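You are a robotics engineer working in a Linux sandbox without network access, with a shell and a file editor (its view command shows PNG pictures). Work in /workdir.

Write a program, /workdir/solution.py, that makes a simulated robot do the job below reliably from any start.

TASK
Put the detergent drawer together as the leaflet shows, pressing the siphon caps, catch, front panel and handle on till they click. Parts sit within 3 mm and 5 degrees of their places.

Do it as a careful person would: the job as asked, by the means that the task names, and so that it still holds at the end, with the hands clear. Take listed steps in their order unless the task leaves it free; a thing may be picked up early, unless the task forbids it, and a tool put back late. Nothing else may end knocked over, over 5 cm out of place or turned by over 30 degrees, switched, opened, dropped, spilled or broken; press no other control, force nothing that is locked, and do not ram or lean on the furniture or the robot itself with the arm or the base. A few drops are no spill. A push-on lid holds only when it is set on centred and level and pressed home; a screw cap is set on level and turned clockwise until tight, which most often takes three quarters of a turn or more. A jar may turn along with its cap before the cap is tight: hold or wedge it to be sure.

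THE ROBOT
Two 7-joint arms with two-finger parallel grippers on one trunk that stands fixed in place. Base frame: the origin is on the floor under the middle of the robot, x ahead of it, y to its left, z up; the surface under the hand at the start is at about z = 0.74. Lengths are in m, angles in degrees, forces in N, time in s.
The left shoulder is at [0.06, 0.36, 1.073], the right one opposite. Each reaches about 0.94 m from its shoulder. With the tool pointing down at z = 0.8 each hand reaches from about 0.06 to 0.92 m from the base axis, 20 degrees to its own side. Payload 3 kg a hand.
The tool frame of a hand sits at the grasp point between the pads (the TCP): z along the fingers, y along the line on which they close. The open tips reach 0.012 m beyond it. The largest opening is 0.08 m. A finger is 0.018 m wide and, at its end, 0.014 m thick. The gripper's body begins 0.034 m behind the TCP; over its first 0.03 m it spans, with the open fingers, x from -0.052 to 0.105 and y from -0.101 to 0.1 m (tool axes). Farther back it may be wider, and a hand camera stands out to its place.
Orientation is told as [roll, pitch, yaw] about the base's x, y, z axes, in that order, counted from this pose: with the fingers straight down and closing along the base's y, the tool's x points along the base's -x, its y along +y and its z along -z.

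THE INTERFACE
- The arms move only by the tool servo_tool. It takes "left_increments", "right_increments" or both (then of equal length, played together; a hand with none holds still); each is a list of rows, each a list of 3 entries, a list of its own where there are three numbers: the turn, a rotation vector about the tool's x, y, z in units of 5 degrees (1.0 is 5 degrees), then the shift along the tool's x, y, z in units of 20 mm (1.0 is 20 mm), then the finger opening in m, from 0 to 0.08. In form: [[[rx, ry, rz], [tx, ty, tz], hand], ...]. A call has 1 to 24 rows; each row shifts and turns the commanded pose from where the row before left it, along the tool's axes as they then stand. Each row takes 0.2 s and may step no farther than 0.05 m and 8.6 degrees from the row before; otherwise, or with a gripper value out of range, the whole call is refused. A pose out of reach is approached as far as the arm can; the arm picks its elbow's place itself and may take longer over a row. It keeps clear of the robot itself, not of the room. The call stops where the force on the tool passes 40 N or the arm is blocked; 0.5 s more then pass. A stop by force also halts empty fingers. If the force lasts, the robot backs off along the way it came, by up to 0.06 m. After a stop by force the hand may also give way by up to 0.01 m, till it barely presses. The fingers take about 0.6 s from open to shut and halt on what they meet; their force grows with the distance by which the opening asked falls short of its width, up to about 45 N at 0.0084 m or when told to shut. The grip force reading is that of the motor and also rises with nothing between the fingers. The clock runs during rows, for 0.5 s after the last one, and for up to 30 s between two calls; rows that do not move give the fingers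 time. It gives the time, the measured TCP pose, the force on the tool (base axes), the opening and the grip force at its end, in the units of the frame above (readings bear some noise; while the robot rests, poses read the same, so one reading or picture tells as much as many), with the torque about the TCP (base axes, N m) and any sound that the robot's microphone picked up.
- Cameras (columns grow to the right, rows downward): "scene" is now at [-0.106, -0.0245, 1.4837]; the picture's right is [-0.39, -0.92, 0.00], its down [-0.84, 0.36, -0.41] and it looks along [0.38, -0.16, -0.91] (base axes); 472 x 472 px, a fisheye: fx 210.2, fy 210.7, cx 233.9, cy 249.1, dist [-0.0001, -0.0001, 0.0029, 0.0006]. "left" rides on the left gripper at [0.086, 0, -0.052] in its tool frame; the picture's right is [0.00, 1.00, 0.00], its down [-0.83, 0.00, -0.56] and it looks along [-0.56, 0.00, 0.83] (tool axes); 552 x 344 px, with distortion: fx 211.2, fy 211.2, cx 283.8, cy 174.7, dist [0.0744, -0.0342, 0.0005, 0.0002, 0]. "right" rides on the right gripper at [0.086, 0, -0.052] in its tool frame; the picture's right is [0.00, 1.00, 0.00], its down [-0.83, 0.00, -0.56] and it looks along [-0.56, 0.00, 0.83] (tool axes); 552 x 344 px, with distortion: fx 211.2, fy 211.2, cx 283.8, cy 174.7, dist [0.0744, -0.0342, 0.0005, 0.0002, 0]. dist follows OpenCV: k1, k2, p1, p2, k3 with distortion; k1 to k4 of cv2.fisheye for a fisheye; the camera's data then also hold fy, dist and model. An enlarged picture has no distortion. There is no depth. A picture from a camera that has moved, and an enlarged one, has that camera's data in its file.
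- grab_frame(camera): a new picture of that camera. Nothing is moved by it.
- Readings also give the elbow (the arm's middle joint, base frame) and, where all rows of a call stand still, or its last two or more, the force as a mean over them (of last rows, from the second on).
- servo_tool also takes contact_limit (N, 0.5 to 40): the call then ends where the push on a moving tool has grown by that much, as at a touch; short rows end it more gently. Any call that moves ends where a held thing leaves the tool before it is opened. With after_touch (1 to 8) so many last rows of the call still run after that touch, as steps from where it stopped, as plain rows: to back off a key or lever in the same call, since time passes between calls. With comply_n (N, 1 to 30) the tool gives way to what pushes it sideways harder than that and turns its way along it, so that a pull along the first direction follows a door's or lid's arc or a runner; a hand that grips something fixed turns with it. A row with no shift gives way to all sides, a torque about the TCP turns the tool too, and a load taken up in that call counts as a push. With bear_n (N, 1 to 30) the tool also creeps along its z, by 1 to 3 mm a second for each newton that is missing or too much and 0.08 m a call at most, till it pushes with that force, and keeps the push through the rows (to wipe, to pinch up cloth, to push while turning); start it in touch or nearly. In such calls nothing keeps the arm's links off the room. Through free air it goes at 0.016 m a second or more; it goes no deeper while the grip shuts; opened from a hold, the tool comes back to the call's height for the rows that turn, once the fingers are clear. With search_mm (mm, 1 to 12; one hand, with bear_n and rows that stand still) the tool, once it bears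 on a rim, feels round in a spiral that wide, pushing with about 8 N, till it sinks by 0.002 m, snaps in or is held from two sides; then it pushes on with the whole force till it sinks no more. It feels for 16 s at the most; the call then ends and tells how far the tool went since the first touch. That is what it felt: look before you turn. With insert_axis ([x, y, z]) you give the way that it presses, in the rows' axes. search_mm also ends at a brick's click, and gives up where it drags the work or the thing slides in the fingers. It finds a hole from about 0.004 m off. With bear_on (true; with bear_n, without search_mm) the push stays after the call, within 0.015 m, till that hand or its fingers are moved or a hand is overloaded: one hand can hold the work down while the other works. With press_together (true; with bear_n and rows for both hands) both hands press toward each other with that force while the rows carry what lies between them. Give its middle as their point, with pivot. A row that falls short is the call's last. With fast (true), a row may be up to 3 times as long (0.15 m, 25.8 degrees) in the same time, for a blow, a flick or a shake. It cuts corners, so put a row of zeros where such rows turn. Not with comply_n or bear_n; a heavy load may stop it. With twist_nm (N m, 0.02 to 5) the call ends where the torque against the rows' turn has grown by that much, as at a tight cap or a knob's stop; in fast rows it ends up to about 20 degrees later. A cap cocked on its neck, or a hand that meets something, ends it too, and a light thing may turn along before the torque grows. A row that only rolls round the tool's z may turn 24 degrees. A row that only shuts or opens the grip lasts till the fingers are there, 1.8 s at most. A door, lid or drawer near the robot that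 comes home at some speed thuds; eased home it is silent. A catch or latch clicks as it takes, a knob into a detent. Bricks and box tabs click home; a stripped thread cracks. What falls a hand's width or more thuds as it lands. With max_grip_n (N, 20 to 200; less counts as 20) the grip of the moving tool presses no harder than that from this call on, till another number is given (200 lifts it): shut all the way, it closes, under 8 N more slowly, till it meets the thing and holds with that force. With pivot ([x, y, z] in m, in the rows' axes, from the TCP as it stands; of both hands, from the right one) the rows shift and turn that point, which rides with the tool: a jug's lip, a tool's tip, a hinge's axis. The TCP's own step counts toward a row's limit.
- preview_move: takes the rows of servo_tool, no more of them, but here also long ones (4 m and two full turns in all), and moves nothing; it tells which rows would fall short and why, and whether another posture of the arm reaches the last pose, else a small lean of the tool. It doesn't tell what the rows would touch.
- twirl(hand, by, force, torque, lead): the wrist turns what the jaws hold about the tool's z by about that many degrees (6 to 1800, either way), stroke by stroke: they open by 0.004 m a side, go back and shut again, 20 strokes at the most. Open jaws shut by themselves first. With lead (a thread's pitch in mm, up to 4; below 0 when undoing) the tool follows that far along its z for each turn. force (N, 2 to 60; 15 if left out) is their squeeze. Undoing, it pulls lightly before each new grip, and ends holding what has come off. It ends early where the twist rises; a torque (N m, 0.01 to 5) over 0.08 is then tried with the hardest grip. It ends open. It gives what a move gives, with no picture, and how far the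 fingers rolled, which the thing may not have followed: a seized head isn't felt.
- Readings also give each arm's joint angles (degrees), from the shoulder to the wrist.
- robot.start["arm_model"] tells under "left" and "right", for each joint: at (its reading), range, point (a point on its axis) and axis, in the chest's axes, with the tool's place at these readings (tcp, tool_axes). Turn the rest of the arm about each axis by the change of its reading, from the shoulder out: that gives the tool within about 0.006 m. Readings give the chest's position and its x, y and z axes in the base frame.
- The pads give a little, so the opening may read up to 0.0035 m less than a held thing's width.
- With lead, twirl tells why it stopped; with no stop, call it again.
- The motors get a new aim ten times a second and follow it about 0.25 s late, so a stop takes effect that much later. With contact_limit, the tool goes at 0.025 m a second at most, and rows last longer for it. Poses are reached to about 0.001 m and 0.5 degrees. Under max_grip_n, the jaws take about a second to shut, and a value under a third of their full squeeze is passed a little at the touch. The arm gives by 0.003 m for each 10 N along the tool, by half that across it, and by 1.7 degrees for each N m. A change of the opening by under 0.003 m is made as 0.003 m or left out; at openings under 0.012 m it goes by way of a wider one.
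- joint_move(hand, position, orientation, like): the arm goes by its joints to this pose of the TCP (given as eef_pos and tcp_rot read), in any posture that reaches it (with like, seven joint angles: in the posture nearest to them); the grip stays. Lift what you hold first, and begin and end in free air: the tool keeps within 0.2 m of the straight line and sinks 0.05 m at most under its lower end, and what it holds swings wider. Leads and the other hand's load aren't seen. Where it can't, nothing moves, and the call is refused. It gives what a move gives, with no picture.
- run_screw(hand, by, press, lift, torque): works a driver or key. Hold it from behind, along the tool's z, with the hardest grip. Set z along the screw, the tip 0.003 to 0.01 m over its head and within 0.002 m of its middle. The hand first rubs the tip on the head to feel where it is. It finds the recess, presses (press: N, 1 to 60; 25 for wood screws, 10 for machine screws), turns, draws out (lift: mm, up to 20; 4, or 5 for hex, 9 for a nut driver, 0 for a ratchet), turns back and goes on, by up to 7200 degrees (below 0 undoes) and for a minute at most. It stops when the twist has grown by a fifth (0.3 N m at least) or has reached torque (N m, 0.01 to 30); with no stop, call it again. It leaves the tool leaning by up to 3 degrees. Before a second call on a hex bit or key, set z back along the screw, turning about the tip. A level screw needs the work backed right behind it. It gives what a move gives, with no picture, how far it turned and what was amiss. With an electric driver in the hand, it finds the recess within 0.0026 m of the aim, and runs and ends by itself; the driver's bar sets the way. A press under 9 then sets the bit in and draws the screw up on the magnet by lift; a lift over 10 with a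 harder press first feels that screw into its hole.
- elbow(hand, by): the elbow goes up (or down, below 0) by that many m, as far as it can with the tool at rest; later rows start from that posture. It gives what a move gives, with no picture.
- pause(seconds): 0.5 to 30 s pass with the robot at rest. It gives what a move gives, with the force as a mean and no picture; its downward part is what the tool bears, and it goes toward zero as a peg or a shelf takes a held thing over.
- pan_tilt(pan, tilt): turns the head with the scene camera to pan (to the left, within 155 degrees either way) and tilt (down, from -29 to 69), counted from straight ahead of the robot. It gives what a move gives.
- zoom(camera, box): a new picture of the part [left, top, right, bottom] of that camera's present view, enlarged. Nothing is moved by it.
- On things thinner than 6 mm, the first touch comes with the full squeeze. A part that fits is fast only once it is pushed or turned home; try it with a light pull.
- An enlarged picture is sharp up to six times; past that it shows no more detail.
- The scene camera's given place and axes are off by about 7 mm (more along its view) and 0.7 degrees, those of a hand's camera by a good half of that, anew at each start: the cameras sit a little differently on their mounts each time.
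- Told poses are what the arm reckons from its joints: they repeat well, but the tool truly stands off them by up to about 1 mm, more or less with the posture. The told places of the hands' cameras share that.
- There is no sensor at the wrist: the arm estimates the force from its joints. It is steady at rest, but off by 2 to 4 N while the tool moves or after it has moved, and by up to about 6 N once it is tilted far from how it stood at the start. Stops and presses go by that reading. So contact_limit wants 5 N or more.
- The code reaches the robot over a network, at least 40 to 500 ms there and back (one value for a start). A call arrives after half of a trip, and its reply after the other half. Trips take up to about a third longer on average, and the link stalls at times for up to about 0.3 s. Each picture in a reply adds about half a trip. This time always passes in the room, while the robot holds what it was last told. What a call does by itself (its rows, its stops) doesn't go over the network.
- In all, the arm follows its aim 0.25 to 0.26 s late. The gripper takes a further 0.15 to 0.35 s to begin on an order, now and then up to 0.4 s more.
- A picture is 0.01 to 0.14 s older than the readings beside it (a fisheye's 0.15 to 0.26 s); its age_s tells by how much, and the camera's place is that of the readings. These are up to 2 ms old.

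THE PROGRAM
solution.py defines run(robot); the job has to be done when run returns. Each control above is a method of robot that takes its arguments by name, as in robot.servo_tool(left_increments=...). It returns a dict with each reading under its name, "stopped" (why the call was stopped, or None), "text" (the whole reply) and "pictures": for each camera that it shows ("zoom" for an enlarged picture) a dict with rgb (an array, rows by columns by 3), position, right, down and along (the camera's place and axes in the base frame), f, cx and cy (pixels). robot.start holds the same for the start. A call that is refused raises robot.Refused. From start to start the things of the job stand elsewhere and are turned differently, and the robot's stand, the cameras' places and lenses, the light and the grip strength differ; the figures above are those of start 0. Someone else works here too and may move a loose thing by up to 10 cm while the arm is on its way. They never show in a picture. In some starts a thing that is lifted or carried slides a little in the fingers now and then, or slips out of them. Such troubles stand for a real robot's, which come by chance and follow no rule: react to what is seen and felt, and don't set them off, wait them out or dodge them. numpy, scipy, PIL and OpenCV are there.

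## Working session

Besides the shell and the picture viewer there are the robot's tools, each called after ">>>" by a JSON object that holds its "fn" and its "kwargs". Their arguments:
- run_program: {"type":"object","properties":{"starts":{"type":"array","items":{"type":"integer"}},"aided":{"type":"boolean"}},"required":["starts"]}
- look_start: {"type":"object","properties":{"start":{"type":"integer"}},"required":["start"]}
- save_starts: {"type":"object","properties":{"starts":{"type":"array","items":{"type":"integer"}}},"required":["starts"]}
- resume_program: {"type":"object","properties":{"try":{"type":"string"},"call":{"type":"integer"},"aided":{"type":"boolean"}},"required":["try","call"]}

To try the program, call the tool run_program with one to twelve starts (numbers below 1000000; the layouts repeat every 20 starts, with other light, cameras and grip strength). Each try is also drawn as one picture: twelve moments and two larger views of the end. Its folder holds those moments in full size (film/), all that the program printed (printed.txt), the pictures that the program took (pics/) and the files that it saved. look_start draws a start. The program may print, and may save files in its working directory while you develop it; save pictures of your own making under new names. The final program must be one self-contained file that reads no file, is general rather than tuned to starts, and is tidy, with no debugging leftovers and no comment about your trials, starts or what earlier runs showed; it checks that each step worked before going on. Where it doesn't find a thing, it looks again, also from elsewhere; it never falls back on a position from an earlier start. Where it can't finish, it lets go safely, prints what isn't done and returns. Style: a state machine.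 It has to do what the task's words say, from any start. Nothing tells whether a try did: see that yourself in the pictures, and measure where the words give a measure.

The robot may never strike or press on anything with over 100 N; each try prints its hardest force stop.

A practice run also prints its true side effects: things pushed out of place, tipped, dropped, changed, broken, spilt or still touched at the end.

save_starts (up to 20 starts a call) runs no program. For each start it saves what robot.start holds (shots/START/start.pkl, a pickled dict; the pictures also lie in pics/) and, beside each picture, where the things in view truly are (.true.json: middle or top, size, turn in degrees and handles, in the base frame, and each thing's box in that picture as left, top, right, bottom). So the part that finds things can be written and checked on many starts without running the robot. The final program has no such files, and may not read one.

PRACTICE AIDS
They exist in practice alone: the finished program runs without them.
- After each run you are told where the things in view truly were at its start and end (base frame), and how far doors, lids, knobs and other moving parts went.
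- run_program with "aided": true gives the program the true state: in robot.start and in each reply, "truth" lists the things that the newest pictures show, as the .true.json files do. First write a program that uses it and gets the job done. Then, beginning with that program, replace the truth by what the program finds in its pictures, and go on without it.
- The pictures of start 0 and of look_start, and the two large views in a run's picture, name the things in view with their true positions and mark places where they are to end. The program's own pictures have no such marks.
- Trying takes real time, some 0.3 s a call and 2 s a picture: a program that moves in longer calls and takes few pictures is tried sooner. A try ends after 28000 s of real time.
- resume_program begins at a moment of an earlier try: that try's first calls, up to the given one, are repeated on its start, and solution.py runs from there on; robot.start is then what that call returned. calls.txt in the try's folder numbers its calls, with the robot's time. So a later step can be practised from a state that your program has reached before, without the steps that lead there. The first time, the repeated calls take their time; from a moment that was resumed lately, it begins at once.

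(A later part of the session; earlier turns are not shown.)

```bash
cd /workdir; ls; wc -l src/*; ls dev
```

```text
dev
pics
runs
shots
solution.py
src
start0
    23 src/00_head.py
   159 src/10_geometry.py
   129 src/20_parts.py
    91 src/25_kinds.py
   309 src/30_views.py
   164 src/35_finding.py
   143 src/37_search.py
   254 src/40_arms.py
   174 src/50_world.py
   422 src/60_planner.py
   437 src/70_job.py
  2305 total
build.py
cal0.py
cal1.pkl
cal1.py
cal2.pkl
core.py
ed.py
exp1.py
exp1_data.py
exp2.py
exp3.py
exp4.py
exp5.py
fake.py
inject.py
log.py
lost.sh
meas.py
mont.py
pic.py
replay.py
resume.py
resume_at.txt
resume_test.py
src_016
src_019
src_021
summ.py
survey_cal.pkl
t_cal.py
t_case.py
t_clues.py
t_find.py
t_lost.py
t_lost2.py
t_lost3.py
t_plan.py
t_search.py
t_tint.py
t_world.py
worlds
xlib.py
Panel needs the wall trick (jams on wall top at 48).
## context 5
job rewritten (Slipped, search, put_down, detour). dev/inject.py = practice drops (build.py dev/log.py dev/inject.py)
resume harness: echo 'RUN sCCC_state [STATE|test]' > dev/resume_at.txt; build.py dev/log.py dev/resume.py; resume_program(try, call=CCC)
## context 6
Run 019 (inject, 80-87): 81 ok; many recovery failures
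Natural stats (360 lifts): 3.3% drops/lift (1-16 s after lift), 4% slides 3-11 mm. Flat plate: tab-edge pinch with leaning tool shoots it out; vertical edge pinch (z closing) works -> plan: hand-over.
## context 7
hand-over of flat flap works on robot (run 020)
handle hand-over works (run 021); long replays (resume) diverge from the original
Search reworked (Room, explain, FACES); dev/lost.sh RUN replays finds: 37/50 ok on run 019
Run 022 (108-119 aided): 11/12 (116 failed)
```

```bash
cd /workdir; cat src/00_head.py src/10_geometry.py src/20_parts.py src/25_kinds.py
```

```text
"""Assembles the detergent drawer with two arms, guided by the hand cameras.

Every part is modelled as a union of convex pieces. Parts are found by colour and outline, and
measured by fitting the model's edges to enlarged pictures; the same fit calibrates the cameras.
A state machine then takes the leaflet's steps in order and checks each before going on.
Lengths are in m (models in mm), angles in degrees unless a name says otherwise.
"""
import collections
import contextlib
import functools
import itertools
import re
from dataclasses import dataclass, field, replace

import cv2
import numpy as np
from scipy.linalg import block_diag
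from scipy.spatial import ConvexHull
from scipy.spatial.transform import Rotation

MM = 0.001
HANDS = ("left", "right")
TABLE = 0.74


# ---------------------------------------------------------------- poses and shapes

def shift(x=0.0, y=0.0, z=0.0):
    pose = np.eye(4)
    pose[:3, 3] = x, y, z
    return pose


def turn(axis, degrees):
    pose = np.eye(4)
    i, j = {"x": (1, 2), "y": (2, 0), "z": (0, 1)}[axis]
    cos, sin = np.cos(np.radians(degrees)), np.sin(np.radians(degrees))
    pose[i, i], pose[i, j], pose[j, i], pose[j, j] = cos, -sin, sin, cos
    return pose


def twist(step):
    """The pose made by a shift (m) and a rotation vector (radians)."""
    pose = shift(*step[:3])
    pose[:3, :3] = cv2.Rodrigues(np.array(step[3:6], float))[0]
    return pose


def untwist(pose):
    return np.r_[pose[:3, 3], Rotation.from_matrix(pose[:3, :3]).as_rotvec()]


def inv(pose):
    back = np.eye(4)
    back[:3, :3] = pose[:3, :3].T
    back[:3, 3] = -pose[:3, :3].T @ pose[:3, 3]
    return back


def apply(pose, points):
    return np.asarray(points) @ pose[:3, :3].T + pose[:3, 3]


def gap(a, b):
    """Distance and angle between two poses."""
    cos = (np.trace(a[:3, :3].T @ b[:3, :3]) - 1) / 2
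    return np.linalg.norm(a[:3, 3] - b[:3, 3]), np.degrees(np.arccos(np.clip(cos, -1, 1)))


def heading(pose):
    return np.degrees(np.arctan2(pose[1, 0], pose[0, 0]))


def raised(pose, by):
    return shift(z=by) @ pose


def lean_of(pose):
    """The angle between a pose's z axis and the vertical, whichever way it points."""
    return np.degrees(np.arccos(min(1.0, abs(pose[2, 2]))))


def on_table(x, y, yaw):
    return shift(x, y, TABLE) @ turn("z", yaw)


def unit(vectors):
    return vectors / (np.linalg.norm(vectors, axis=-1, keepdims=True) + 1e-12)


def box(x, y, z):
    return np.array(list(itertools.product(x, y, z)), float)


def prism(outline, axis, ends):
    """An outline in the two other axes, drawn out along the given one."""
    return np.array([np.insert(np.array(p, float), "xyz".index(axis), e) for p in outline for e in ends])


def mirrored(half):
    return list(half) + [(-a, b) for a, b in half]


def round_piece(rings, x=0.0, y=0.0, sides=20):
    """An upright body of revolution through the given (radius, height) rings."""
    angles = np.arange(sides) * 2 * np.pi / sides
    return np.array([(x + r * np.cos(a), y + r * np.sin(a), z) for r, z in rings for a in angles])


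def both(piece, axis):
    """A piece and its mirror image."""
    return [piece, piece * np.where(np.arange(3) == "xyz".index(axis), -1, 1)]


class Shape:
    """A union of convex pieces (corners in mm), with sample points along its outer edges."""

    def __init__(self, pieces, colour=None, step=2.0, unsure=()):
        self.colour = colour
        self.pieces = [np.asarray(p) * MM for p in list(pieces) + list(unsure)]
        self.hulls = hulls = [ConvexHull(p) for p in self.pieces]
        planes = [np.unique(h.equations.round(7), axis=0) for h in hulls]
        self.planes = np.vstack(planes)
        self.first = np.cumsum([0] + [len(p) for p in planes[:-1]])
        self.corners = np.vstack(self.pieces)
        self.low, self.high = self.corners.min(0), self.corners.max(0)
        self.middle = (self.low + self.high) / 2
        self.radius = np.linalg.norm(self.corners - self.middle, axis=1).max()
        self.step = step * MM
        edges = np.vstack([self._edge_samples(h) for h in hulls[:len(pieces)]])
        self.outline = edges[:, :3]
        point, _, one, two = np.split(edges, 4, axis=1)
        outer = np.ones(len(edges), bool)
        for a, b in ((one, two), (two, one)):
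            inward = unit(a * (a * b).sum(1, keepdims=True) - b)
            outer &= self.distance(point + (a + inward) * 0.1 * MM) > 0
            outer &= self.distance(point + (0.1 * b - 0.05 * a) * MM) > 0
        self.points, self.tangents, self.one, self.two = np.split(edges[outer], 4, axis=1)
        self.sharp = (self.one * self.two).sum(1) < 0.6

    def _edge_samples(self, hull):
        rows = []
        for i, (corners, neighbours) in enumerate(zip(hull.simplices, hull.neighbors)):
            for k, j in enumerate(neighbours):
                one, two = hull.equations[i, :3], hull.equations[j, :3]
                if j > i and one @ two < 0.9995:
                    a, b = hull.points[np.delete(corners, k)]
                    count = max(1, round(np.linalg.norm(b - a) / self.step))
                    rows += [np.r_[a + (b - a) * (n + 0.5) / count, unit(b - a), one, two] for n in range(count)]
        return np.array(rows)

    def distance(self, points):
        """A lower bound of each point's distance from the shape; below zero inside it."""
        heights = points @ self.planes[:, :3].T + self.planes[:, 3]
        return np.maximum.reduceat(heights, self.first, axis=1).min(1)

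    def blocks(self, points, eye, margin=0.0):
        """How far along the way from each point to the eye the shape, grown by the margin, ends; 0 if it is missed."""
        share = np.zeros(len(points))
        rays = unit(points - eye)
        toward = self.middle - eye
        near = np.linalg.norm(toward - rays * (rays @ toward)[:, None], axis=1) < self.radius + 2 * abs(margin)
        if near.any():
            planes = self.planes.astype(np.float32)
            here = points[near].astype(np.float32) @ planes[:, :3].T + (planes[:, 3] - np.float32(margin))
            slope = (planes[:, :3] @ eye + planes[:, 3] - margin).astype(np.float32) - here
            slope[np.abs(slope) < 1e-9] = 1e-9
            crossing = -here / slope
            enter = np.maximum(np.maximum.reduceat(np.where(slope < 0, crossing, 0), self.first, axis=1), 0)
            leave = np.minimum(np.minimum.reduceat(np.where(slope > 0, crossing, 1), self.first, axis=1), 1)
            share[near] = np.where(enter < leave, leave, 0).max(1)
        return share

    def surface(self, count, random):
        """About so many points spread over the outer faces, their normals and the area that each stands for."""
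        triangles = np.vstack([hull.points[hull.simplices] for hull in self.hulls])
        normals = np.vstack([hull.equations[:, :3] for hull in self.hulls])
        areas = np.linalg.norm(np.cross(*(triangles[:, 1:] - triangles[:, :1]).transpose(1, 0, 2)), axis=1).cumsum() / 2
        index = np.searchsorted(areas, (np.arange(count) + 0.5) * areas[-1] / count)
        points = (random.dirichlet((1, 1, 1), count)[:, :, None] * triangles[index]).sum(1)
        outer = self.distance(points + 0.1 * MM * normals[index]) > 0
        return points[outer], normals[index][outer], areas[-1] / count


# ---------------------------------------------------------------- the parts

# Colours as (log red/green, log blue/green), counted from white.
WHITE, MAT, WOOD = (0.0, 0.0), (-0.23, -0.15), (0.22, -0.32)
BLUE, TEAL, PURPLE = (-0.6, 0.38), (-0.8, 0.0), (0.22, 0.47)
COLOURS = (WHITE, MAT, WOOD, BLUE, TEAL, PURPLE)


def slot_ribs(depth_axis, depth, low, high, at=0.0):
    """Two upright ribs with a flared 4 mm slot between them."""
    half = [(2, low), (5, low), (5, high), (4, high), (2, high - 5)]
    return [prism([(at + side * a, z) for a, z in half], depth_axis, depth) for side in (-1, 1)]


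def grip_tab(base, low, high):
    return mirrored([(base, low), (base - 2.3, high - 4), (base - 3.7, high - 1.2), (base - 6.8, high)])


def shell_shape():
    pieces = [box((-77, 77), (-107, 107), (0, 4))]
    pieces += both(box((77, 80), (-105, 105), (0, 50)), "x") + both(box((-75, 75), (107, 110), (0, 50)), "y")
    corner = prism([(75, 107), (77, 105), (80, 105), (79.5, 107.3), (77.3, 109.5), (75, 110)], "z", (0, 50))
    pieces += [p for c in both(corner, "x") for p in both(c, "y")]
    pieces += both(box((80, 83.4), (-90, 107), (30, 34)), "x")
    for side in (-1, 1):
        pieces += slot_ribs("y", (side * 101, side * 107), 4, 48, at=12)
        pieces += slot_ribs("x", (side * 71, side * 77), 4, 48)
        pieces.append(box((side * 50 - 2, side * 50 + 2), (-114, -110), (4, 42)))
        head = mirrored([(7, 4), (7, 38), (4, 44)])
        pieces.append(prism([(side * 50 + a, z) for a, z in head], "y", (-116.6, -113.8)))
        pieces.append(box((side * 16.2 - 36.1, side * 16.2 - 33.9), (103, 107), (20, 48)))
    for y in (70, -55):
        pieces += [round_piece([(8.5, 4), (8.5, 6)], 45, y, 12), round_piece([(5, 6), (5, 27), (3.5, 31)], 45, y, 12)]
    return Shape(pieces, WHITE, 3.0)


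def plate_pieces(half, tab):
    body = mirrored([(half - 3, 0), (half, 4), (half, 43.5), (half - 1.5, 45)])
    return [prism(body, "y", (-1.5, 1.5)), prism(grip_tab(tab, 45, 62), "y", (-1.5, 1.5))]


def panel_shape():
    pieces = [prism(mirrored([(91, 0), (93.8, 1.2), (95, 4), (95, 53)]), "y", (-3.5, 3.5))]
    pieces += both(prism([(39.5, 53), (95, 53), (95, 72), (93.8, 74.8), (91, 76), (39.5, 76)], "y", (-3.5, 3.5)), "x")
    for channel in ((39.3, 47.4), (52.6, 60.7)):
        pieces += both(box(channel, (3.5, 10.6), (0, 42)), "x")
    pieces += both(box((39.3, 60.7), (3.5, 10.6), (42, 45.5)), "x")
    return Shape(pieces, WHITE, 3.0)


def insert_shape():
    top = mirrored([(19, -52), (31, -40), (31, 40), (19, 52)])
    pieces = [prism(top, "z", (39, 42)), prism(grip_tab(19.5, 42, 60), "x", (-2, 2))]
    return Shape(pieces + both(box((26.8, 30), (-32, 32), (0, 39)), "x"), PURPLE)


def handle_shape():
    pieces = [box((-46, 46), (12, 14.5), (0, 28)), box((-46, 46), (1.5, 4), (0, 28)), box((-39, 39), (4, 12), (5, 28))]
    pieces += [box((-33, 33), (-14.5, -10.5), (18, 26))] + both(box((37, 41), (-6.5, 1.5), (18, 26)), "x")
    for bend in ([(33, -14.5), (36, -13.9), (38.7, -12.2), (35.8, -9.3), (33, -10.5)],
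                 [(38.7, -12.2), (40.4, -9.5), (41, -6.5), (37, -6.5), (35.8, -9.3)]):
        pieces += both(prism(bend, "z", (18, 26)), "x")
    return Shape(pieces, WHITE)


def catch_shape():
    leg = prism([(3.6, 0), (8, 0), (8, 17), (2, 17), (2, 3.5)], "x", (-14, 14))
    ridge = prism([(-4, 27), (4, 27), (0, 31)], "x", (-8, 8))
    return Shape(both(leg, "y") + [box((-14, 14), (-8, 8), (17, 27)), ridge], TEAL, 1.2)


def holder_shape():
    jaws = []
    for x, y, half, inner, high in ((-58, -55, 24, 2, 24), (57.5, -55, 23, 2, 24), (0, 0, 75, 2, 24), (0, 55, 83, 4, 34)):
        for a, b in itertools.product((-1, 1), repeat=2):
            jaws.append(box((x + a * half - 6, x + a * half + 6), (y + b * inner, y + b * (inner + 5)), (10, high)))
    return Shape([box((-115, 115), (-80, 80), (0, 10))], WOOD, 4.0, unsure=jaws)


SHAPES = {
    "shell": shell_shape(),
    "holder": holder_shape(),
    "leaflet": Shape([prism([(0, 0), (130, 265), (193, 0)], "y", (-210, 210))], WHITE, 8.0),
    "long divider": Shape(plate_pieces(106.5, 21) + slot_ribs("y", (-6.5, 6.5), 0, 44), WHITE, 3.0),
    "short divider": Shape(plate_pieces(31, 17), WHITE),
    "flap": Shape(plate_pieces(43, 21.5), BLUE),
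    "cap": Shape([round_piece([(8, 0), (8, 29)], sides=28), round_piece([(10.5, 29), (10.5, 33)], sides=28)], BLUE, 1.5),
    "insert": insert_shape(),
    "catch": catch_shape(),
    "panel": panel_shape(),
    "handle": handle_shape(),
}


class Body:
    """A shape at a pose. It may ride on a carrier (a body or an arm), whose moves it then follows."""

    def __init__(self, shape, local, carrier=None):
        self.shape, self.local, self.carrier = shape, local, carrier

    @property
    def pose(self):
        return self.local if self.carrier is None else self.carrier.pose @ self.local

    @pose.setter
    def pose(self, pose):
        self.local = pose if self.carrier is None else inv(self.carrier.pose) @ pose

    def ride(self, carrier):
        pose, self.carrier = self.pose, carrier
        self.pose = pose

    def centre(self):
        return apply(self.pose, self.shape.middle)

    def corners(self):
        return apply(self.pose, self.shape.corners)

    def blocks(self, points, eye, margin=0.0):
        back = inv(self.pose)
        return self.shape.blocks(apply(back, points), apply(back, eye), margin)

    def hides(self, points, eye, margin=-0.15 * MM):
        return self.blocks(points, eye, margin) > 0

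    def distance(self, points):
        return self.shape.distance(apply(inv(self.pose), points))


@dataclass(eq=False)
class Kind:
    """What is known of one kind of part. Lengths are in mm."""
    shape: Shape
    grips: list                 # (middle of the pads, axis of closing, width); the first is the plain one, for seating
    turns: tuple = (0, 180)     # yaws that leave it looking the same
    rests: list = ()            # the attitudes it rests in on the table, each with the yaws to try
    stand: np.ndarray = None    # a plate's place in the holder
    entry: float = 0.0          # how far above its seat it first meets the drawer
    loose: float = 0.0          # how far above its seat it may be let go
    bite: float = 0.0           # for a part that clicks: below this height it is in its guides
    detour: tuple = ()          # (backward offset, height) points that it passes on its way down
    crown: tuple = ()           # where fingertips can press it home

    @property
    def is_plate(self):
        return self.stand is not None

    def lying(self):
        """The attitudes in which it rests on a side."""
        return [rest @ turn("z", spin) for rest, _ in self.rests if lean_of(rest) > 45 for spin in self.turns]

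    def standing(self):
        """The upright attitude, if it can stand on its own."""
        return [rest for rest, _ in self.rests if rest[2, 2] > 0.9]

    def nearest(self, pose, to):
        """Of the poses in which the part looks the same, the one that is turned the least from the other."""
        return min((pose @ turn("z", spin) for spin in self.turns), key=lambda same: gap(same, to)[1])

    def distinct(self, bodies, count):
        """The first so many of the bodies that differ clearly from each other."""
        kept = []
        for body in bodies:
            alike = (np.linalg.norm(body.centre() - other.centre()) < 0.25 * self.shape.radius
                     and gap(self.nearest(body.pose, other.pose), other.pose)[1] < 30 for other in kept)
            if len(kept) < count and not any(alike):
                kept.append(body)
        return kept


def rests(*attitudes):
    return [(turn(axis, degrees), np.arange(0, span, 15)) for axis, degrees, span in attitudes]


def plate_kind(name, stand, entry, half, depth, across):
    grips = [((0, 0, z), "y", 3) for z in (depth, 57)] + [((0, 0, 31), "z", 62), ((half - 7, 0, 22), "y", 3)]
    grips += [((x, 0, z), "y", 3) for x in (half - 9, 0.55 * half) for z in (7, 38)]
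    grips += [((x, 0, 22.5), "z", 45) for x in across] or [((0, 0, z), "x", 2 * half) for z in (14, 33)]
    return Kind(SHAPES[name], grips, rests=rests(("x", 90, 360)), stand=stand, entry=entry, loose=26, crown=(0, 0, 62))


SHELL = Kind(SHAPES["shell"], turns=(0,),
             grips=[((x, y, 45), "x", 3) for x in (-78.5, 78.5) for y in (-80, -35, 35, 80)]
             + [((x, y, 45), "y", 3) for x, y in ((-22, -108.5), (-6, 108.5), (50, 108.5))])
KINDS = {
    "long divider": plate_kind("long divider", shift(0, 0, 0.01), 46, 106.5, 55, (33, 60, 90)),
    "flap": plate_kind("flap", shift(-0.058, -0.055, 0.01), 62, 43, 51, (33,)),
    "short divider": plate_kind("short divider", shift(0.0575, -0.055, 0.01), 62, 31, 51, ()),
    "cap": Kind(SHAPES["cap"], [((0, 0, 27.5), "x", 21), ((0, 0, 12), "x", 16), ((0, 0, 16.5), "z", 33)],
                tuple(range(0, 360, 30)), rests(("x", 0, 1), ("x", 85, 360), ("x", 180, 1)),
                entry=24, loose=12, bite=17, crown=(0, 0, 33)),
    "insert": Kind(SHAPES["insert"], [((0, 0, 54.5), "x", 4), ((0, 0, 54.5), "y", 38), ((0, 0, 57.5), "y", 36), ((0, 0, 24), "x", 60),
                                      ((0, 30, 36), "x", 62), ((28.4, 0, 7), "x", 3), ((28.4, 0, 20), "y", 64), ((0, 44, 40.5), "z", 3)],
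                   rests=rests(("x", 0, 180), ("y", 88.5, 360)), entry=46, loose=20, crown=(0, 0, 60)),
    "catch": Kind(SHAPES["catch"], [((0, 0, 20), "y", 16), ((0, 0, 22), "x", 28), ((0, 0, 12), "y", 16), ((0, 0, 15.5), "z", 31)],
                  rests=rests(("x", 0, 180), ("x", 90, 360), ("y", 90, 360)), entry=17, loose=8, bite=12, crown=(0, 0, 31)),
    "panel": Kind(SHAPES["panel"], [((0, 0, 46.5), "y", 7), ((0, 0, 26.5), "z", 53), ((0, 0, 7), "y", 7)]
                  + [((side * 67.25, 0, 66), "x", 55.5) for side in (-1, 1)]
                  + [((side * x, 0, z), "y", 7) for side in (-1, 1) for x, z in ((52, 69), (86, 69), (86, 9))],
                  (0,), rests(("x", 0, 360), ("x", 90, 360), ("x", -90, 360)), stand=shift(0, 0.055, 0.01), entry=48, loose=28, bite=34,
                  detour=((-2, 52), (-2, 45), (2, 45), (2, 44.5), (1, 38)), crown=(0, 0, 53)),
    "handle": Kind(SHAPES["handle"], [((x, 0, 20), "y", 29) for x in (0, -25, 25)] + [((x, 0, 13), "yz", 39) for x in (-25, 25)]
                   + [((x, 8, z), axis, width) for x in (0, -32, 32) for z, axis, width in ((14, "z", 28), (7, "y", 13))],
                   (0,), rests(("x", 0, 360), ("x", -90, 360), ("x", 180, 360)), entry=28, loose=12, bite=20, crown=(0, 8, 28)),
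}

# The leaflet's steps: the picture that shows it, the part, and its seat in the frame of the shell (front toward -y).
LEAFLET = [
    (2, "long divider", shift(0.012, 0, 0.004) @ turn("z", 90)),
    (3, "flap", shift(-0.03325, 0, 0.004)),
    (3, "short divider", shift(0.04525, 0, 0.004)),
    (4, "cap", shift(0.045, 0.07, 0.007)),
    (4, "cap", shift(0.045, -0.055, 0.007)),
    (5, "insert", shift(0.04525, -0.05425, 0.004)),
    (6, "catch", shift(-0.035, 0.1085, 0.033)),
    (7, "panel", shift(0, -0.12125, 0.002)),
    (8, "handle", shift(0, -0.12925, 0.05)),
]
```

```bash
cd /workdir; cat src/50_world.py src/60_planner.py | head -400
```

```text
# ---------------------------------------------------------------- what is where

@dataclass(eq=False)
class Step:
    """One step of the leaflet, with its part once that has been found."""
    picture: int                # steps that the leaflet shows in one picture may be taken in any order
    name: str
    seat: np.ndarray
    places: list                # things near which to search while the part is missing
    part: Body = None
    askew: bool = False         # whether the part lies on other things rather than on the table
    doubtful: bool = False      # whether the part might also lie another way round
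    views: list = ()            # close views of the part since it was last touched
    pushes: int = 0             # how often the part has been pushed since it was last lifted
    done: bool = False

    @property
    def kind(self):
        return KINDS[self.name]

    def put(self, part, askew=False):
        self.part, self.askew, self.doubtful, self.views = part, askew, False, []


def on_mat(across, yaw):
    """The doubt about a thing that is known to rest on the table."""
    return spread(across, 0.01, 0.01, yaw)


class World:
    """The things on the table, as last seen."""

    def __init__(self):
        self.shell, self.holder = Body(SHAPES["shell"], np.eye(4)), Body(SHAPES["holder"], np.eye(4))
        self.leaflet, self.table = [], None
        self.surveyed = False       # whether the table has been looked over since a part last went missing
        self.steps = [Step(*entry, [self.shell, self.holder]) for entry in LEAFLET]
        for step in self.steps:
            step.put(Body(step.kind.shape, step.kind.stand, self.holder) if step.kind.is_plate else None)

    def parts(self, carrier):
        return [step.part for step in self.steps if step.part and step.part.carrier is carrier]

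    def drawer(self):
        return [self.shell] + self.parts(self.shell)

    def known(self, but=()):
        """The modelled things that are not in a hand."""
        bodies = self.drawer() + [self.holder] + self.parts(self.holder) + self.parts(None) + self.leaflet
        return [body for body in bodies if body not in but]

    def obstacles(self, but=()):
        return self.known(but) + self.table.clutter if self.table else self.leaflet

    def find_fixtures(self, views):
        """Finds the leaflet, the shell and the holder, and which way they face. Returns whether it could."""
        if leaflet := find_leaflet(views):
            self.leaflet = [leaflet]
        known = list(self.leaflet)
        for name, body in (("shell", self.shell), ("holder", self.holder)):
            found = find_box(name, views, known)
            if found is None:
                return False
            group = [body] + self.parts(body)

            def merit(pose):
                body.pose = pose
                return sum(fit(Body(b.shape, b.pose), [view], spread(5, 2, 0.3, 2), known + [g for g in group if g is not b], 20)
                           for view in views for b in group)
            body.pose = max((found.pose, found.pose @ turn("z", 180)), key=merit)
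            known += group
            fit(body, views, on_mat(4, 2), known)
        return True

    def settle(self, views, lenses=()):
        """Fits the fixtures, and the lenses if given, to views of the shell. Returns how well each view suits."""
        for view in views:
            pin(view, self.shell, spread(5, 3, 0.4, 1), self.known())
        doubts = {body: on_mat(3, 1) for body in (self.shell, self.holder)}
        doubts |= {plate: spread(1, 0.5, 0.5, 0.5) for plate in self.parts(self.holder)}
        adjust(doubts, views, self.known(), lenses, (2 * MM, 1 * MM, 0.5 * MM, 0, 0))
        return [edge_score(self.shell, [view], self.known())[0] for view in views]

    def take_stock(self, views):
        """Finds the parts that rest on the table. Returns whether all parts are accounted for."""
        loose = [step for step in self.steps if step.part is None or not (step.part.carrier or step.askew)]
        loose.sort(key=lambda step: (step.kind.shape.colour == WHITE, step.part is None))
        for step in loose:
            if step.part:
                self.lose(step)
        self.table = Table(views, self.known())
        for step in loose:
            step.put(next(iter(spot(step.kind, views, self.known(), self.table)), None))
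        self.table, self.surveyed = Table(views, self.known()), True
        return all(step.part for step in self.steps)

    def sight(self, fixture, views, held=()):
        """Measures the shell or the holder anew. Returns whether it is still about where it was."""
        fixture.pose = level = on_table(*fixture.pose[:2, 3], heading(fixture.pose))
        seen = fit(fixture, views, spread(3, 0.3, 0.05, 1.5), self.known() + list(held)) > 0.25
        if not seen:
            fixture.pose = level
        return seen

    def confirm(self, views, place):
        """Whether the shell and the holder still stand where they did, as far as they are near the place."""
        near = [body for body in (self.shell, self.holder) if np.linalg.norm((body.centre() - place)[:2]) < 0.22]
        return all([self.sight(body, views) for body in near]) or self.surveyed

    def examine(self, step, view):
        """Measures a step's part in a close view before it is taken. Returns whether it was seen."""
        kind, part, others = step.kind, step.part, self.known(but=[step.part])
        if part.carrier or step.askew:
            return fit(part, [view], spread(1.5, 0.5, 0.7, 0.7), others) > 0.25
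        choices = kind.distinct(spot(kind, [view], others, self.table, part.centre()), 4) + [Body(part.shape, part.pose)]
        choices = [body for body in choices if fit(body, [view], spread(3, 0.2, 0.1, 8), others) > 0.3]
        if not choices:
            return False
        step.views = [view] + step.views[:3]
        merits = {body: support(body, step.views, others) for body in choices}
        best, *rivals = kind.distinct(sorted(choices, key=merits.get, reverse=True), 2)
        step.doubtful = any(merits[rival] > 0.75 * merits[best] for rival in rivals)
        part.pose = kind.nearest(best.pose, part.pose)
        return True

    def lose(self, step):
        """Forgets a part that isn't where it should be."""
        step.places = [Body(step.part.shape, step.part.pose), self.shell, self.holder]
        step.put(None)
        self.surveyed = False

    def depth_in_guides(self, step, pose):
        """The step's seat as the part at this pose would take it, and how far above that it is; None if it is off its guides."""
        local = inv(self.shell.pose) @ pose
        seat = step.kind.nearest(step.seat, local)
        *aside, above = (local - seat)[:3, 3]
        upright = gap(local, seat)[1] < (20 if step.name == "cap" else 4)
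        return (seat, above) if upright and np.linalg.norm(aside) < 2.5 * MM and above > -3 * MM else None

    def find(self, step, views, place):
        """Finds a missing part near the place, however it lies. Returns whether it could."""
        kind, others, merits = step.kind, self.known(), {}
        level = kind.distinct(spot(kind, views, others, self.table, place), 4)

        def weigh(bodies):
            for body in bodies:
                doubt = spread(3, 0.2, 0.1, 8) if body in level else spread(3, 3, 4, 4)
                if np.linalg.norm((body.centre() - place)[:2]) < 0.2 and fit(body, views, doubt, others, 20) > 0.23:
                    if -2.5 * MM < clearance(body, others) or self.depth_in_guides(step, body.pose):
                        merits[body] = support(body, views, others) * (1.1 if body in level else 1)
        weigh(level + kind.distinct(Search(kind.shape, views, others, place).guesses(), 16))
        weigh(Body(kind.shape, raised(self.shell.pose @ step.seat, by * MM)) for by in (0, 6, 12))
        if kind.is_plate:
            weigh(Body(kind.shape, self.holder.pose @ kind.stand @ shift(by * MM)) for by in range(-36, 37, 12))
        for body in sorted(merits, key=merits.get)[-1:]:
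            about = body.pose @ shift(*kind.shape.middle)
            weigh(Body(kind.shape, about @ twist(np.r_[0, 0, 0, face]) @ shift(*-kind.shape.middle)) for face in FACES.as_rotvec())
        best = max(merits, key=merits.get, default=None)
        if best is None or merits[best] < 0.02 * len(views):
            return False
        if step.name == "cap" and best not in level:
            spins = (best.pose @ turn("z", spin) for spin in range(0, 180, 2))
            best.pose = min(spins, key=lambda pose: abs(pose[:3, 0] @ self.shell.pose[:3, 0]))
        step.put(best, best not in level)
        step.views = views
        self.table.clutter = [heap for heap in self.table.clutter if clearance(best, [heap]) > 0]
        seat, above = self.depth_in_guides(step, best.pose) or (None, np.inf)
        if above < (kind.loose if step.pushes < 2 else 3) * MM:
            step.put(Body(kind.shape, seat, self.shell))
        elif step.askew and (np.abs(apply(inv(self.shell.pose), best.centre())) < self.shell.shape.high)[:2].all():
            best.ride(self.shell)
        return True


# ---------------------------------------------------------------- planning

HOVER = 0.06        # the height over a grasp from which the hand looks and comes down
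CRUISE = 0.11       # the height over the table that hands and loads keep while they travel
PLAIN = 16          # a plain hold leans by no more than this from the part's own upright
CLOSING = {"x": turn("z", 90), "y": np.eye(4), "z": turn("x", 90), "yz": turn("x", -47)}

# What the planner allows itself: the arm's strain, the hand's clearance, and how much wider than a part the fingers open.
Limits = collections.namedtuple("Limits", "strain margin slack")
EASY, TIGHT = Limits(4, 2.5 * MM, 12 * MM), Limits(16, 0.5 * MM, 7 * MM)
# The stops that a part may make on its way to its seat: in the other hand, or on the table.
HANDED, UPRIGHT, LYING = "handed", "upright", "lying"
WAYS = [(), (UPRIGHT,), (LYING, UPRIGHT), (HANDED,), (HANDED, UPRIGHT), (UPRIGHT, UPRIGHT)]
PLATE_WAYS = [(), (HANDED,), (LYING, HANDED)]


@dataclass(eq=False)
class Move:
    """One arm takes a body and lets go of it somewhere else."""
    arm: Arm
    body: Body
    hold: np.ndarray            # the tool in the body's frame
    ease: np.ndarray            # how the tool stands off that till the fingers close and turn the body
    width: float                # of the body between the pads
    opening: float              # of the fingers while they come and go
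    cost: float
    goal: np.ndarray = None     # the body's pose on release; None if it goes to its seat
    rest: np.ndarray = None     # the pose in which it then comes to rest; for a seat, in the shell's frame
    early: float = 0.0          # how far above the seat the fingers let go
    then: "Move" = None         # the other hand's move, if that takes the body over at the goal

    def tool(self, back=0.0):
        """The tool's pose for taking the body, or so far back from it."""
        tool = self.body.pose @ self.hold
        return tool @ shift(z=-back) if isinstance(self.body.carrier, Arm) else backed(tool, back) @ self.ease


def backed(tool, by):
    """The tool drawn back as steeply as its pads can slide along what is between them."""
    return shift(*unit((0, 0, 1) - tool[:3, 1] * tool[2, 1]) * by) @ tool


def strains(arm, poses):
    """The arm's strain at each pose; equal poses are solved once."""
    _, first, index = np.unique(np.reshape(poses, (-1, 16)).round(4) + 0.0, axis=0, return_index=True, return_inverse=True)
    return arm.solve(np.array(poses)[first])[1][index.ravel()]


def strains_with_hover(arm, tools):
    return strains(arm, list(tools) + [backed(tool, HOVER) for tool in tools]).reshape(2, -1).max(0)


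def has_room(tool, opening, others, margin=EASY.margin, sink=MM):
    """Whether the hand fits there. Only the fingertips may touch the table."""
    hand = hand_body(tool, opening)
    heights = hand.corners()[:, 2] - TABLE
    return heights.min() > -sink and heights[16:].min() > margin and clearance(hand, others, 3 * MM) > margin


@functools.cache
def pad_poses(kind, count):
    """Every way for the pads to meet the part at its first so many grips, each with its width and the grip's number."""
    ways = {}
    for number, (point, axis, width) in enumerate(kind.grips[:count]):
        for spin, lean, flip in itertools.product(kind.turns, np.arange(-180, 180, 7.5), (0, 180)):
            pads = turn("z", spin) @ shift(*np.array(point) * MM) @ CLOSING[axis] @ DOWN @ turn("y", lean) @ turn("z", flip)
            ways.setdefault((pads.round(5) + 0.0).tobytes(), (pads, width * MM, number))
    return list(ways.values())


def is_plain(pads):
    return pads[2, 2] < -np.cos(np.radians(PLAIN))


def holds(kind, pose, plain):
    """The ways to take a part that stands or lies at the pose: (hold, ease, width, cost)."""
    steepest = 0.12 if abs(apply(pose, kind.shape.corners)[:, 2].min() - TABLE) < MM and not kind.is_plate else 0.88
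    for local, width, number in pad_poses(kind, 1 if plain else None):
        pads = pose @ local
        if abs(pads[2, 1]) > steepest or pads[2, 2] > -0.3 or (plain and not is_plain(local)):
            continue
        slope = np.degrees(np.arcsin(pads[2, 1]))
        level = pads[:3, :3].T @ unit(np.cross((0, 0, 1), pads[:3, 1]))
        for eased in (0, np.clip(slope, -18, 18)) if abs(slope) > 12 else (0,):
            ease = shift(z=PAD) @ twist(np.r_[0, 0, 0, level * np.radians(eased)]) @ shift(z=-PAD)
            tool = pads @ shift(z=-PAD) @ ease
            thin = pads[2, 3] < TABLE + 7.2 * MM
            if lean_of(tool) < (9 if thin and kind.is_plate else 54) and tool[2, 2] < 0 and abs(slope - eased) < 45:
                lowest = apply(tool, hand_shape(round((width + EASY.slack) / MM), False).corners)[:, 2].min()
                lift = max(0.0, TABLE + (-0.5 if thin else 2) * MM - lowest)
                for by in (lift, lift + 3 * MM) if number == 0 or (lift and not thin) else (lift,):
                    if by < (13 if thin else 8) * MM:
                        cost = (lean_of(tool) / 25) ** 2 + 80 * by + (eased / 15) ** 2 + (number > 1 and kind is not SHELL)
                        yield inv(pose) @ raised(tool, by) @ inv(ease), ease, width, cost


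class Planner:
    """Chooses arms, holds, resting places, paths and points of view."""

    def __init__(self, rig, world):
        self.rig, self.world, self.limits = rig, world, EASY

    def picks(self, kind, body, others, plain=False, most_strain=None):
        """The moves by which an arm can take the body, the easiest first."""
        ways = list(holds(kind, body.pose, plain))
        tools = [body.pose @ hold @ ease for hold, ease, _, _ in ways]
        openings = [min(OPEN, way[2] + self.limits.slack) for way in ways]
        room = functools.cache(lambda i: has_room(tools[i], openings[i], others + [body], self.limits.margin)
                               and clearance(hand_body(tools[i], ways[i][2], False), others, MM) > 0)
        moves = []
        for arm in self.rig.arms:
            if tools and arm.distance_to(body.centre()) < 1.0:
                strain = strains_with_hover(arm, tools)
                across = (min(0.0, arm.side * body.centre()[1]) / 0.2) ** 2
                moves += [Move(arm, body, *way[:3], openings[i], way[3] + across + strain[i]) for i, way in enumerate(ways)
                          if strain[i] < (most_strain or self.limits.strain) and room(i)]
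        return sorted(moves, key=lambda move: move.cost)

    def seat_holds(self, step):
        """The plain holds with which an arm could let go of the step's part at its seat."""
        kind, world = step.kind, self.world
        seated = Body(kind.shape, raised(world.shell.pose @ step.seat, kind.loose / 2 * MM))
        if clearance(seated, world.obstacles(but=world.drawer() + [step.part]), 8 * MM) < 7 * MM:
            return []
        return self.picks(kind, seated, world.obstacles(but=[step.part]), True, 1.5)

    def pushing(self, step):
        """A move whose arm and hold suit a push on the step's seated part, or None."""
        above = Body(step.part.shape, raised(step.part.pose, step.kind.loose * MM))
        return next(iter(self.picks(step.kind, above, self.world.obstacles(but=[step.part]), True, 6)), None)

    def reseating(self, step, move):
        """The move, amended for the way the part really sits in the hand; None if it can't be seated so."""
        others, hold = self.world.obstacles(), inv(step.part.local)
        for early in np.linspace(move.early, step.kind.loose * MM, 4):
            tool = raised(self.world.shell.pose @ move.rest @ hold, early)
            if has_room(tool, move.opening, others, MM) and strains_with_hover(move.arm, [tool])[0] < 6:
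                return replace(move, early=early)
        return None

    def seating(self, step, picks):
        """The best way to go on from one of these picks to the seat, or None."""
        kind, shell, others = step.kind, self.world.shell, self.world.obstacles(but=[step.part])
        seats = [step.seat @ turn("z", spin) for spin in kind.turns]
        for early in np.array([0, 0.5, 1]) * kind.loose * MM:
            options = []
            for arm in self.rig.arms:
                ways = list(itertools.product([pick for pick in picks if pick.arm is arm][:240 // len(seats)], seats))
                tools = np.array([raised(shell.pose @ seat @ pick.hold, early) for pick, seat in ways])
                if ways:
                    across = (min(0.0, arm.side * (shell.pose @ step.seat)[1, 3]) / 0.2) ** 2
                    options += [(pick.cost + across + strain + (lean_of(tool) / 11) ** 2 + abs(yaw) / 400, tool, pick, seat)
                                for (pick, seat), tool, strain, yaw
                                in zip(ways, tools, strains_with_hover(arm, tools), arm.lean_and_yaw(tools)[1])
                                if strain < (1.5 if lean_of(tool) < PLAIN else 3) and tool[2, 2] < -0.5]
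            for cost, tool, pick, seat in sorted(options, key=lambda option: option[0])[:60]:
                if has_room(tool, pick.opening, others):
                    return replace(pick, cost=cost, rest=seat, early=early)
        return None

    def free_spots(self, shape, others):
        """Places on the table with room for the shape, and how much room each has to spare."""
        spots = np.array([(x, y, TABLE + 4 * MM) for x in np.arange(0.34, 0.8, 0.03) for y in np.arange(-0.57, 0.6, 0.03)])
        spare = np.min([body.distance(spots) for body in others] + [self.world.table.inland(spots) - 0.02], 0) - shape.radius
        return spots[spare > 0.015], spare[spare > 0.015]

    def landings(self, kind, picks, attitudes):
        """The best few ways to set a part down from these picks: (cost, pick, its attitude in the hand and at rest).
        It may be let go a little askew, so that the hand leans less; a plate falls flat from any slant."""
        ways = []
        for pick, attitude, level in itertools.product(picks, attitudes, range(3)):
            tool, slant = attitude @ pick.hold, level * (30 if kind.is_plate and lean_of(attitude) > 45 else 5)
            if tool[2, 2] < -np.cos(np.radians(55 + slant)):
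                held = twist(np.r_[0, 0, 0, unit(np.cross(tool[:3, 2], (0, 0, -1))) * np.radians(slant)]) @ attitude
                ways.append((pick.cost + level ** 2 + (lean_of(held @ pick.hold) / 25) ** 2, pick, held, attitude))
        roomy = (way for way in sorted(ways, key=lambda way: way[0])
                 if has_room(resting(kind.shape, way[2], 0, 0, 0) @ way[1].hold, way[1].opening, []))
        return list(itertools.islice(roomy, 5))

    def set_downs(self, step, body, picks, attitudes):
        """Ways to go on from these picks and set the part down in one of the attitudes, handy for its seat, the best first."""
        shape, seat, others = body.shape, (self.world.shell.pose @ step.seat)[:3, 3], self.world.obstacles(but=[step.part])
        finisher = min(self.rig.arms, key=lambda arm: arm.distance_to(seat))
        spots, spare = self.free_spots(shape, others)
        options = []
        for arm in self.rig.arms:
            awkward = sum(((a.distance_to(spots) - 0.56) / 0.14) ** 2 for a in (arm, finisher)) - 20 * np.minimum(spare, 0.08)
            awkward += 1.5 * (np.linalg.norm(spots - body.centre(), axis=1) + np.linalg.norm(spots - seat, axis=1))
            tries = [(cost + awkward[i], pick, resting(shape, held, *spots[i, :2], yaw), resting(shape, attitude, *spots[i, :2], yaw))
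                     for cost, pick, held, attitude in self.landings(step.kind, [p for p in picks if p.arm is arm], attitudes)
                     for i in np.argsort(awkward)[:30:3] for yaw in range(0, 360, 30)]
            if tries:
                strain = strains(arm, [goal @ pick.hold for _, pick, goal, _ in tries])
                options += [replace(pick, cost=cost + s, goal=goal, rest=rest)
                            for (cost, pick, goal, rest), s in zip(tries, strain) if s < 2.5]
        offered = []
        for move in sorted(options, key=lambda move: move.cost):
            fresh = all(np.dot(gap(move.rest, rest), (1 / 0.08, 1 / 70)) > 1 for rest in offered)
            if fresh and has_room(move.goal @ move.hold, move.opening, others):
                offered.append(move.rest)
                yield move

    def meeting(self, pick, take):
        """The body's pose in the air at which both arms hold it with the least strain, and that strain."""
        mine, theirs = pick.hold[:3, 2], take.hold[:3, 2]
        frame, leftward, up = shift(*(pick.hold + take.hold)[:3, 3] / 2), unit(theirs - mine) * pick.arm.side, -unit(mine + theirs)
        frame[:3, :3] = np.c_[np.cross(leftward, up), leftward, up]
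        poses = np.array([shift(x, 0, TABLE + 0.24) @ turn("z", yaw) @ turn("y", roll) @ turn("x", tip) @ inv(frame) for x, yaw, roll, tip
                          in itertools.product((0.5, 0.58, 0.66), (0, -25, 25), (0, -15, -30, 15), (0, -12, 12))])
        strain = strains(pick.arm, poses @ pick.hold) + strains(take.arm, poses @ take.hold)
        strain += strains(take.arm, poses @ take.hold @ shift(z=-2 * HOVER))
        return poses[strain.argmin()], strain.min()

    def hand_overs(self, kind, picks, plain):
        """Ways to go on from these picks and hold the part out to the other hand, the best first."""
        takes = [(pads @ shift(z=-PAD), width, (lean_of(pads) / 18) ** 2 + (number > 0))
                 for pads, width, number in pad_poses(kind, 1 if plain else None) if is_plain(pads) or (not plain and pads[2, 2] < -0.6)]
        pairs = [(pick.cost + cost + 6 * along ** 2, pick, hold, width) for pick in picks[:120] for hold, width, cost in takes
                 if -0.75 < (along := pick.hold[:3, 2] @ hold[:3, 2]) < 0.6]
        for cost, pick, hold, width in sorted(pairs, key=lambda pair: pair[0])[:20000]:
            giver, opening = [hand_body(pick.hold, pick.opening)], min(OPEN, width + EASY.slack)
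            stages = (hand_body(hold, opening), hand_body(hold @ shift(z=-HOVER), OPEN))
            if all(clearance(hand, giver, 0.014) > 0.012 for hand in stages) and clearance(stages[0], [Body(kind.shape, np.eye(4))]) > 2 * MM:
                take = Move(self.rig.other(pick.arm), pick.body, hold, np.eye(4), width, opening, cost)
```

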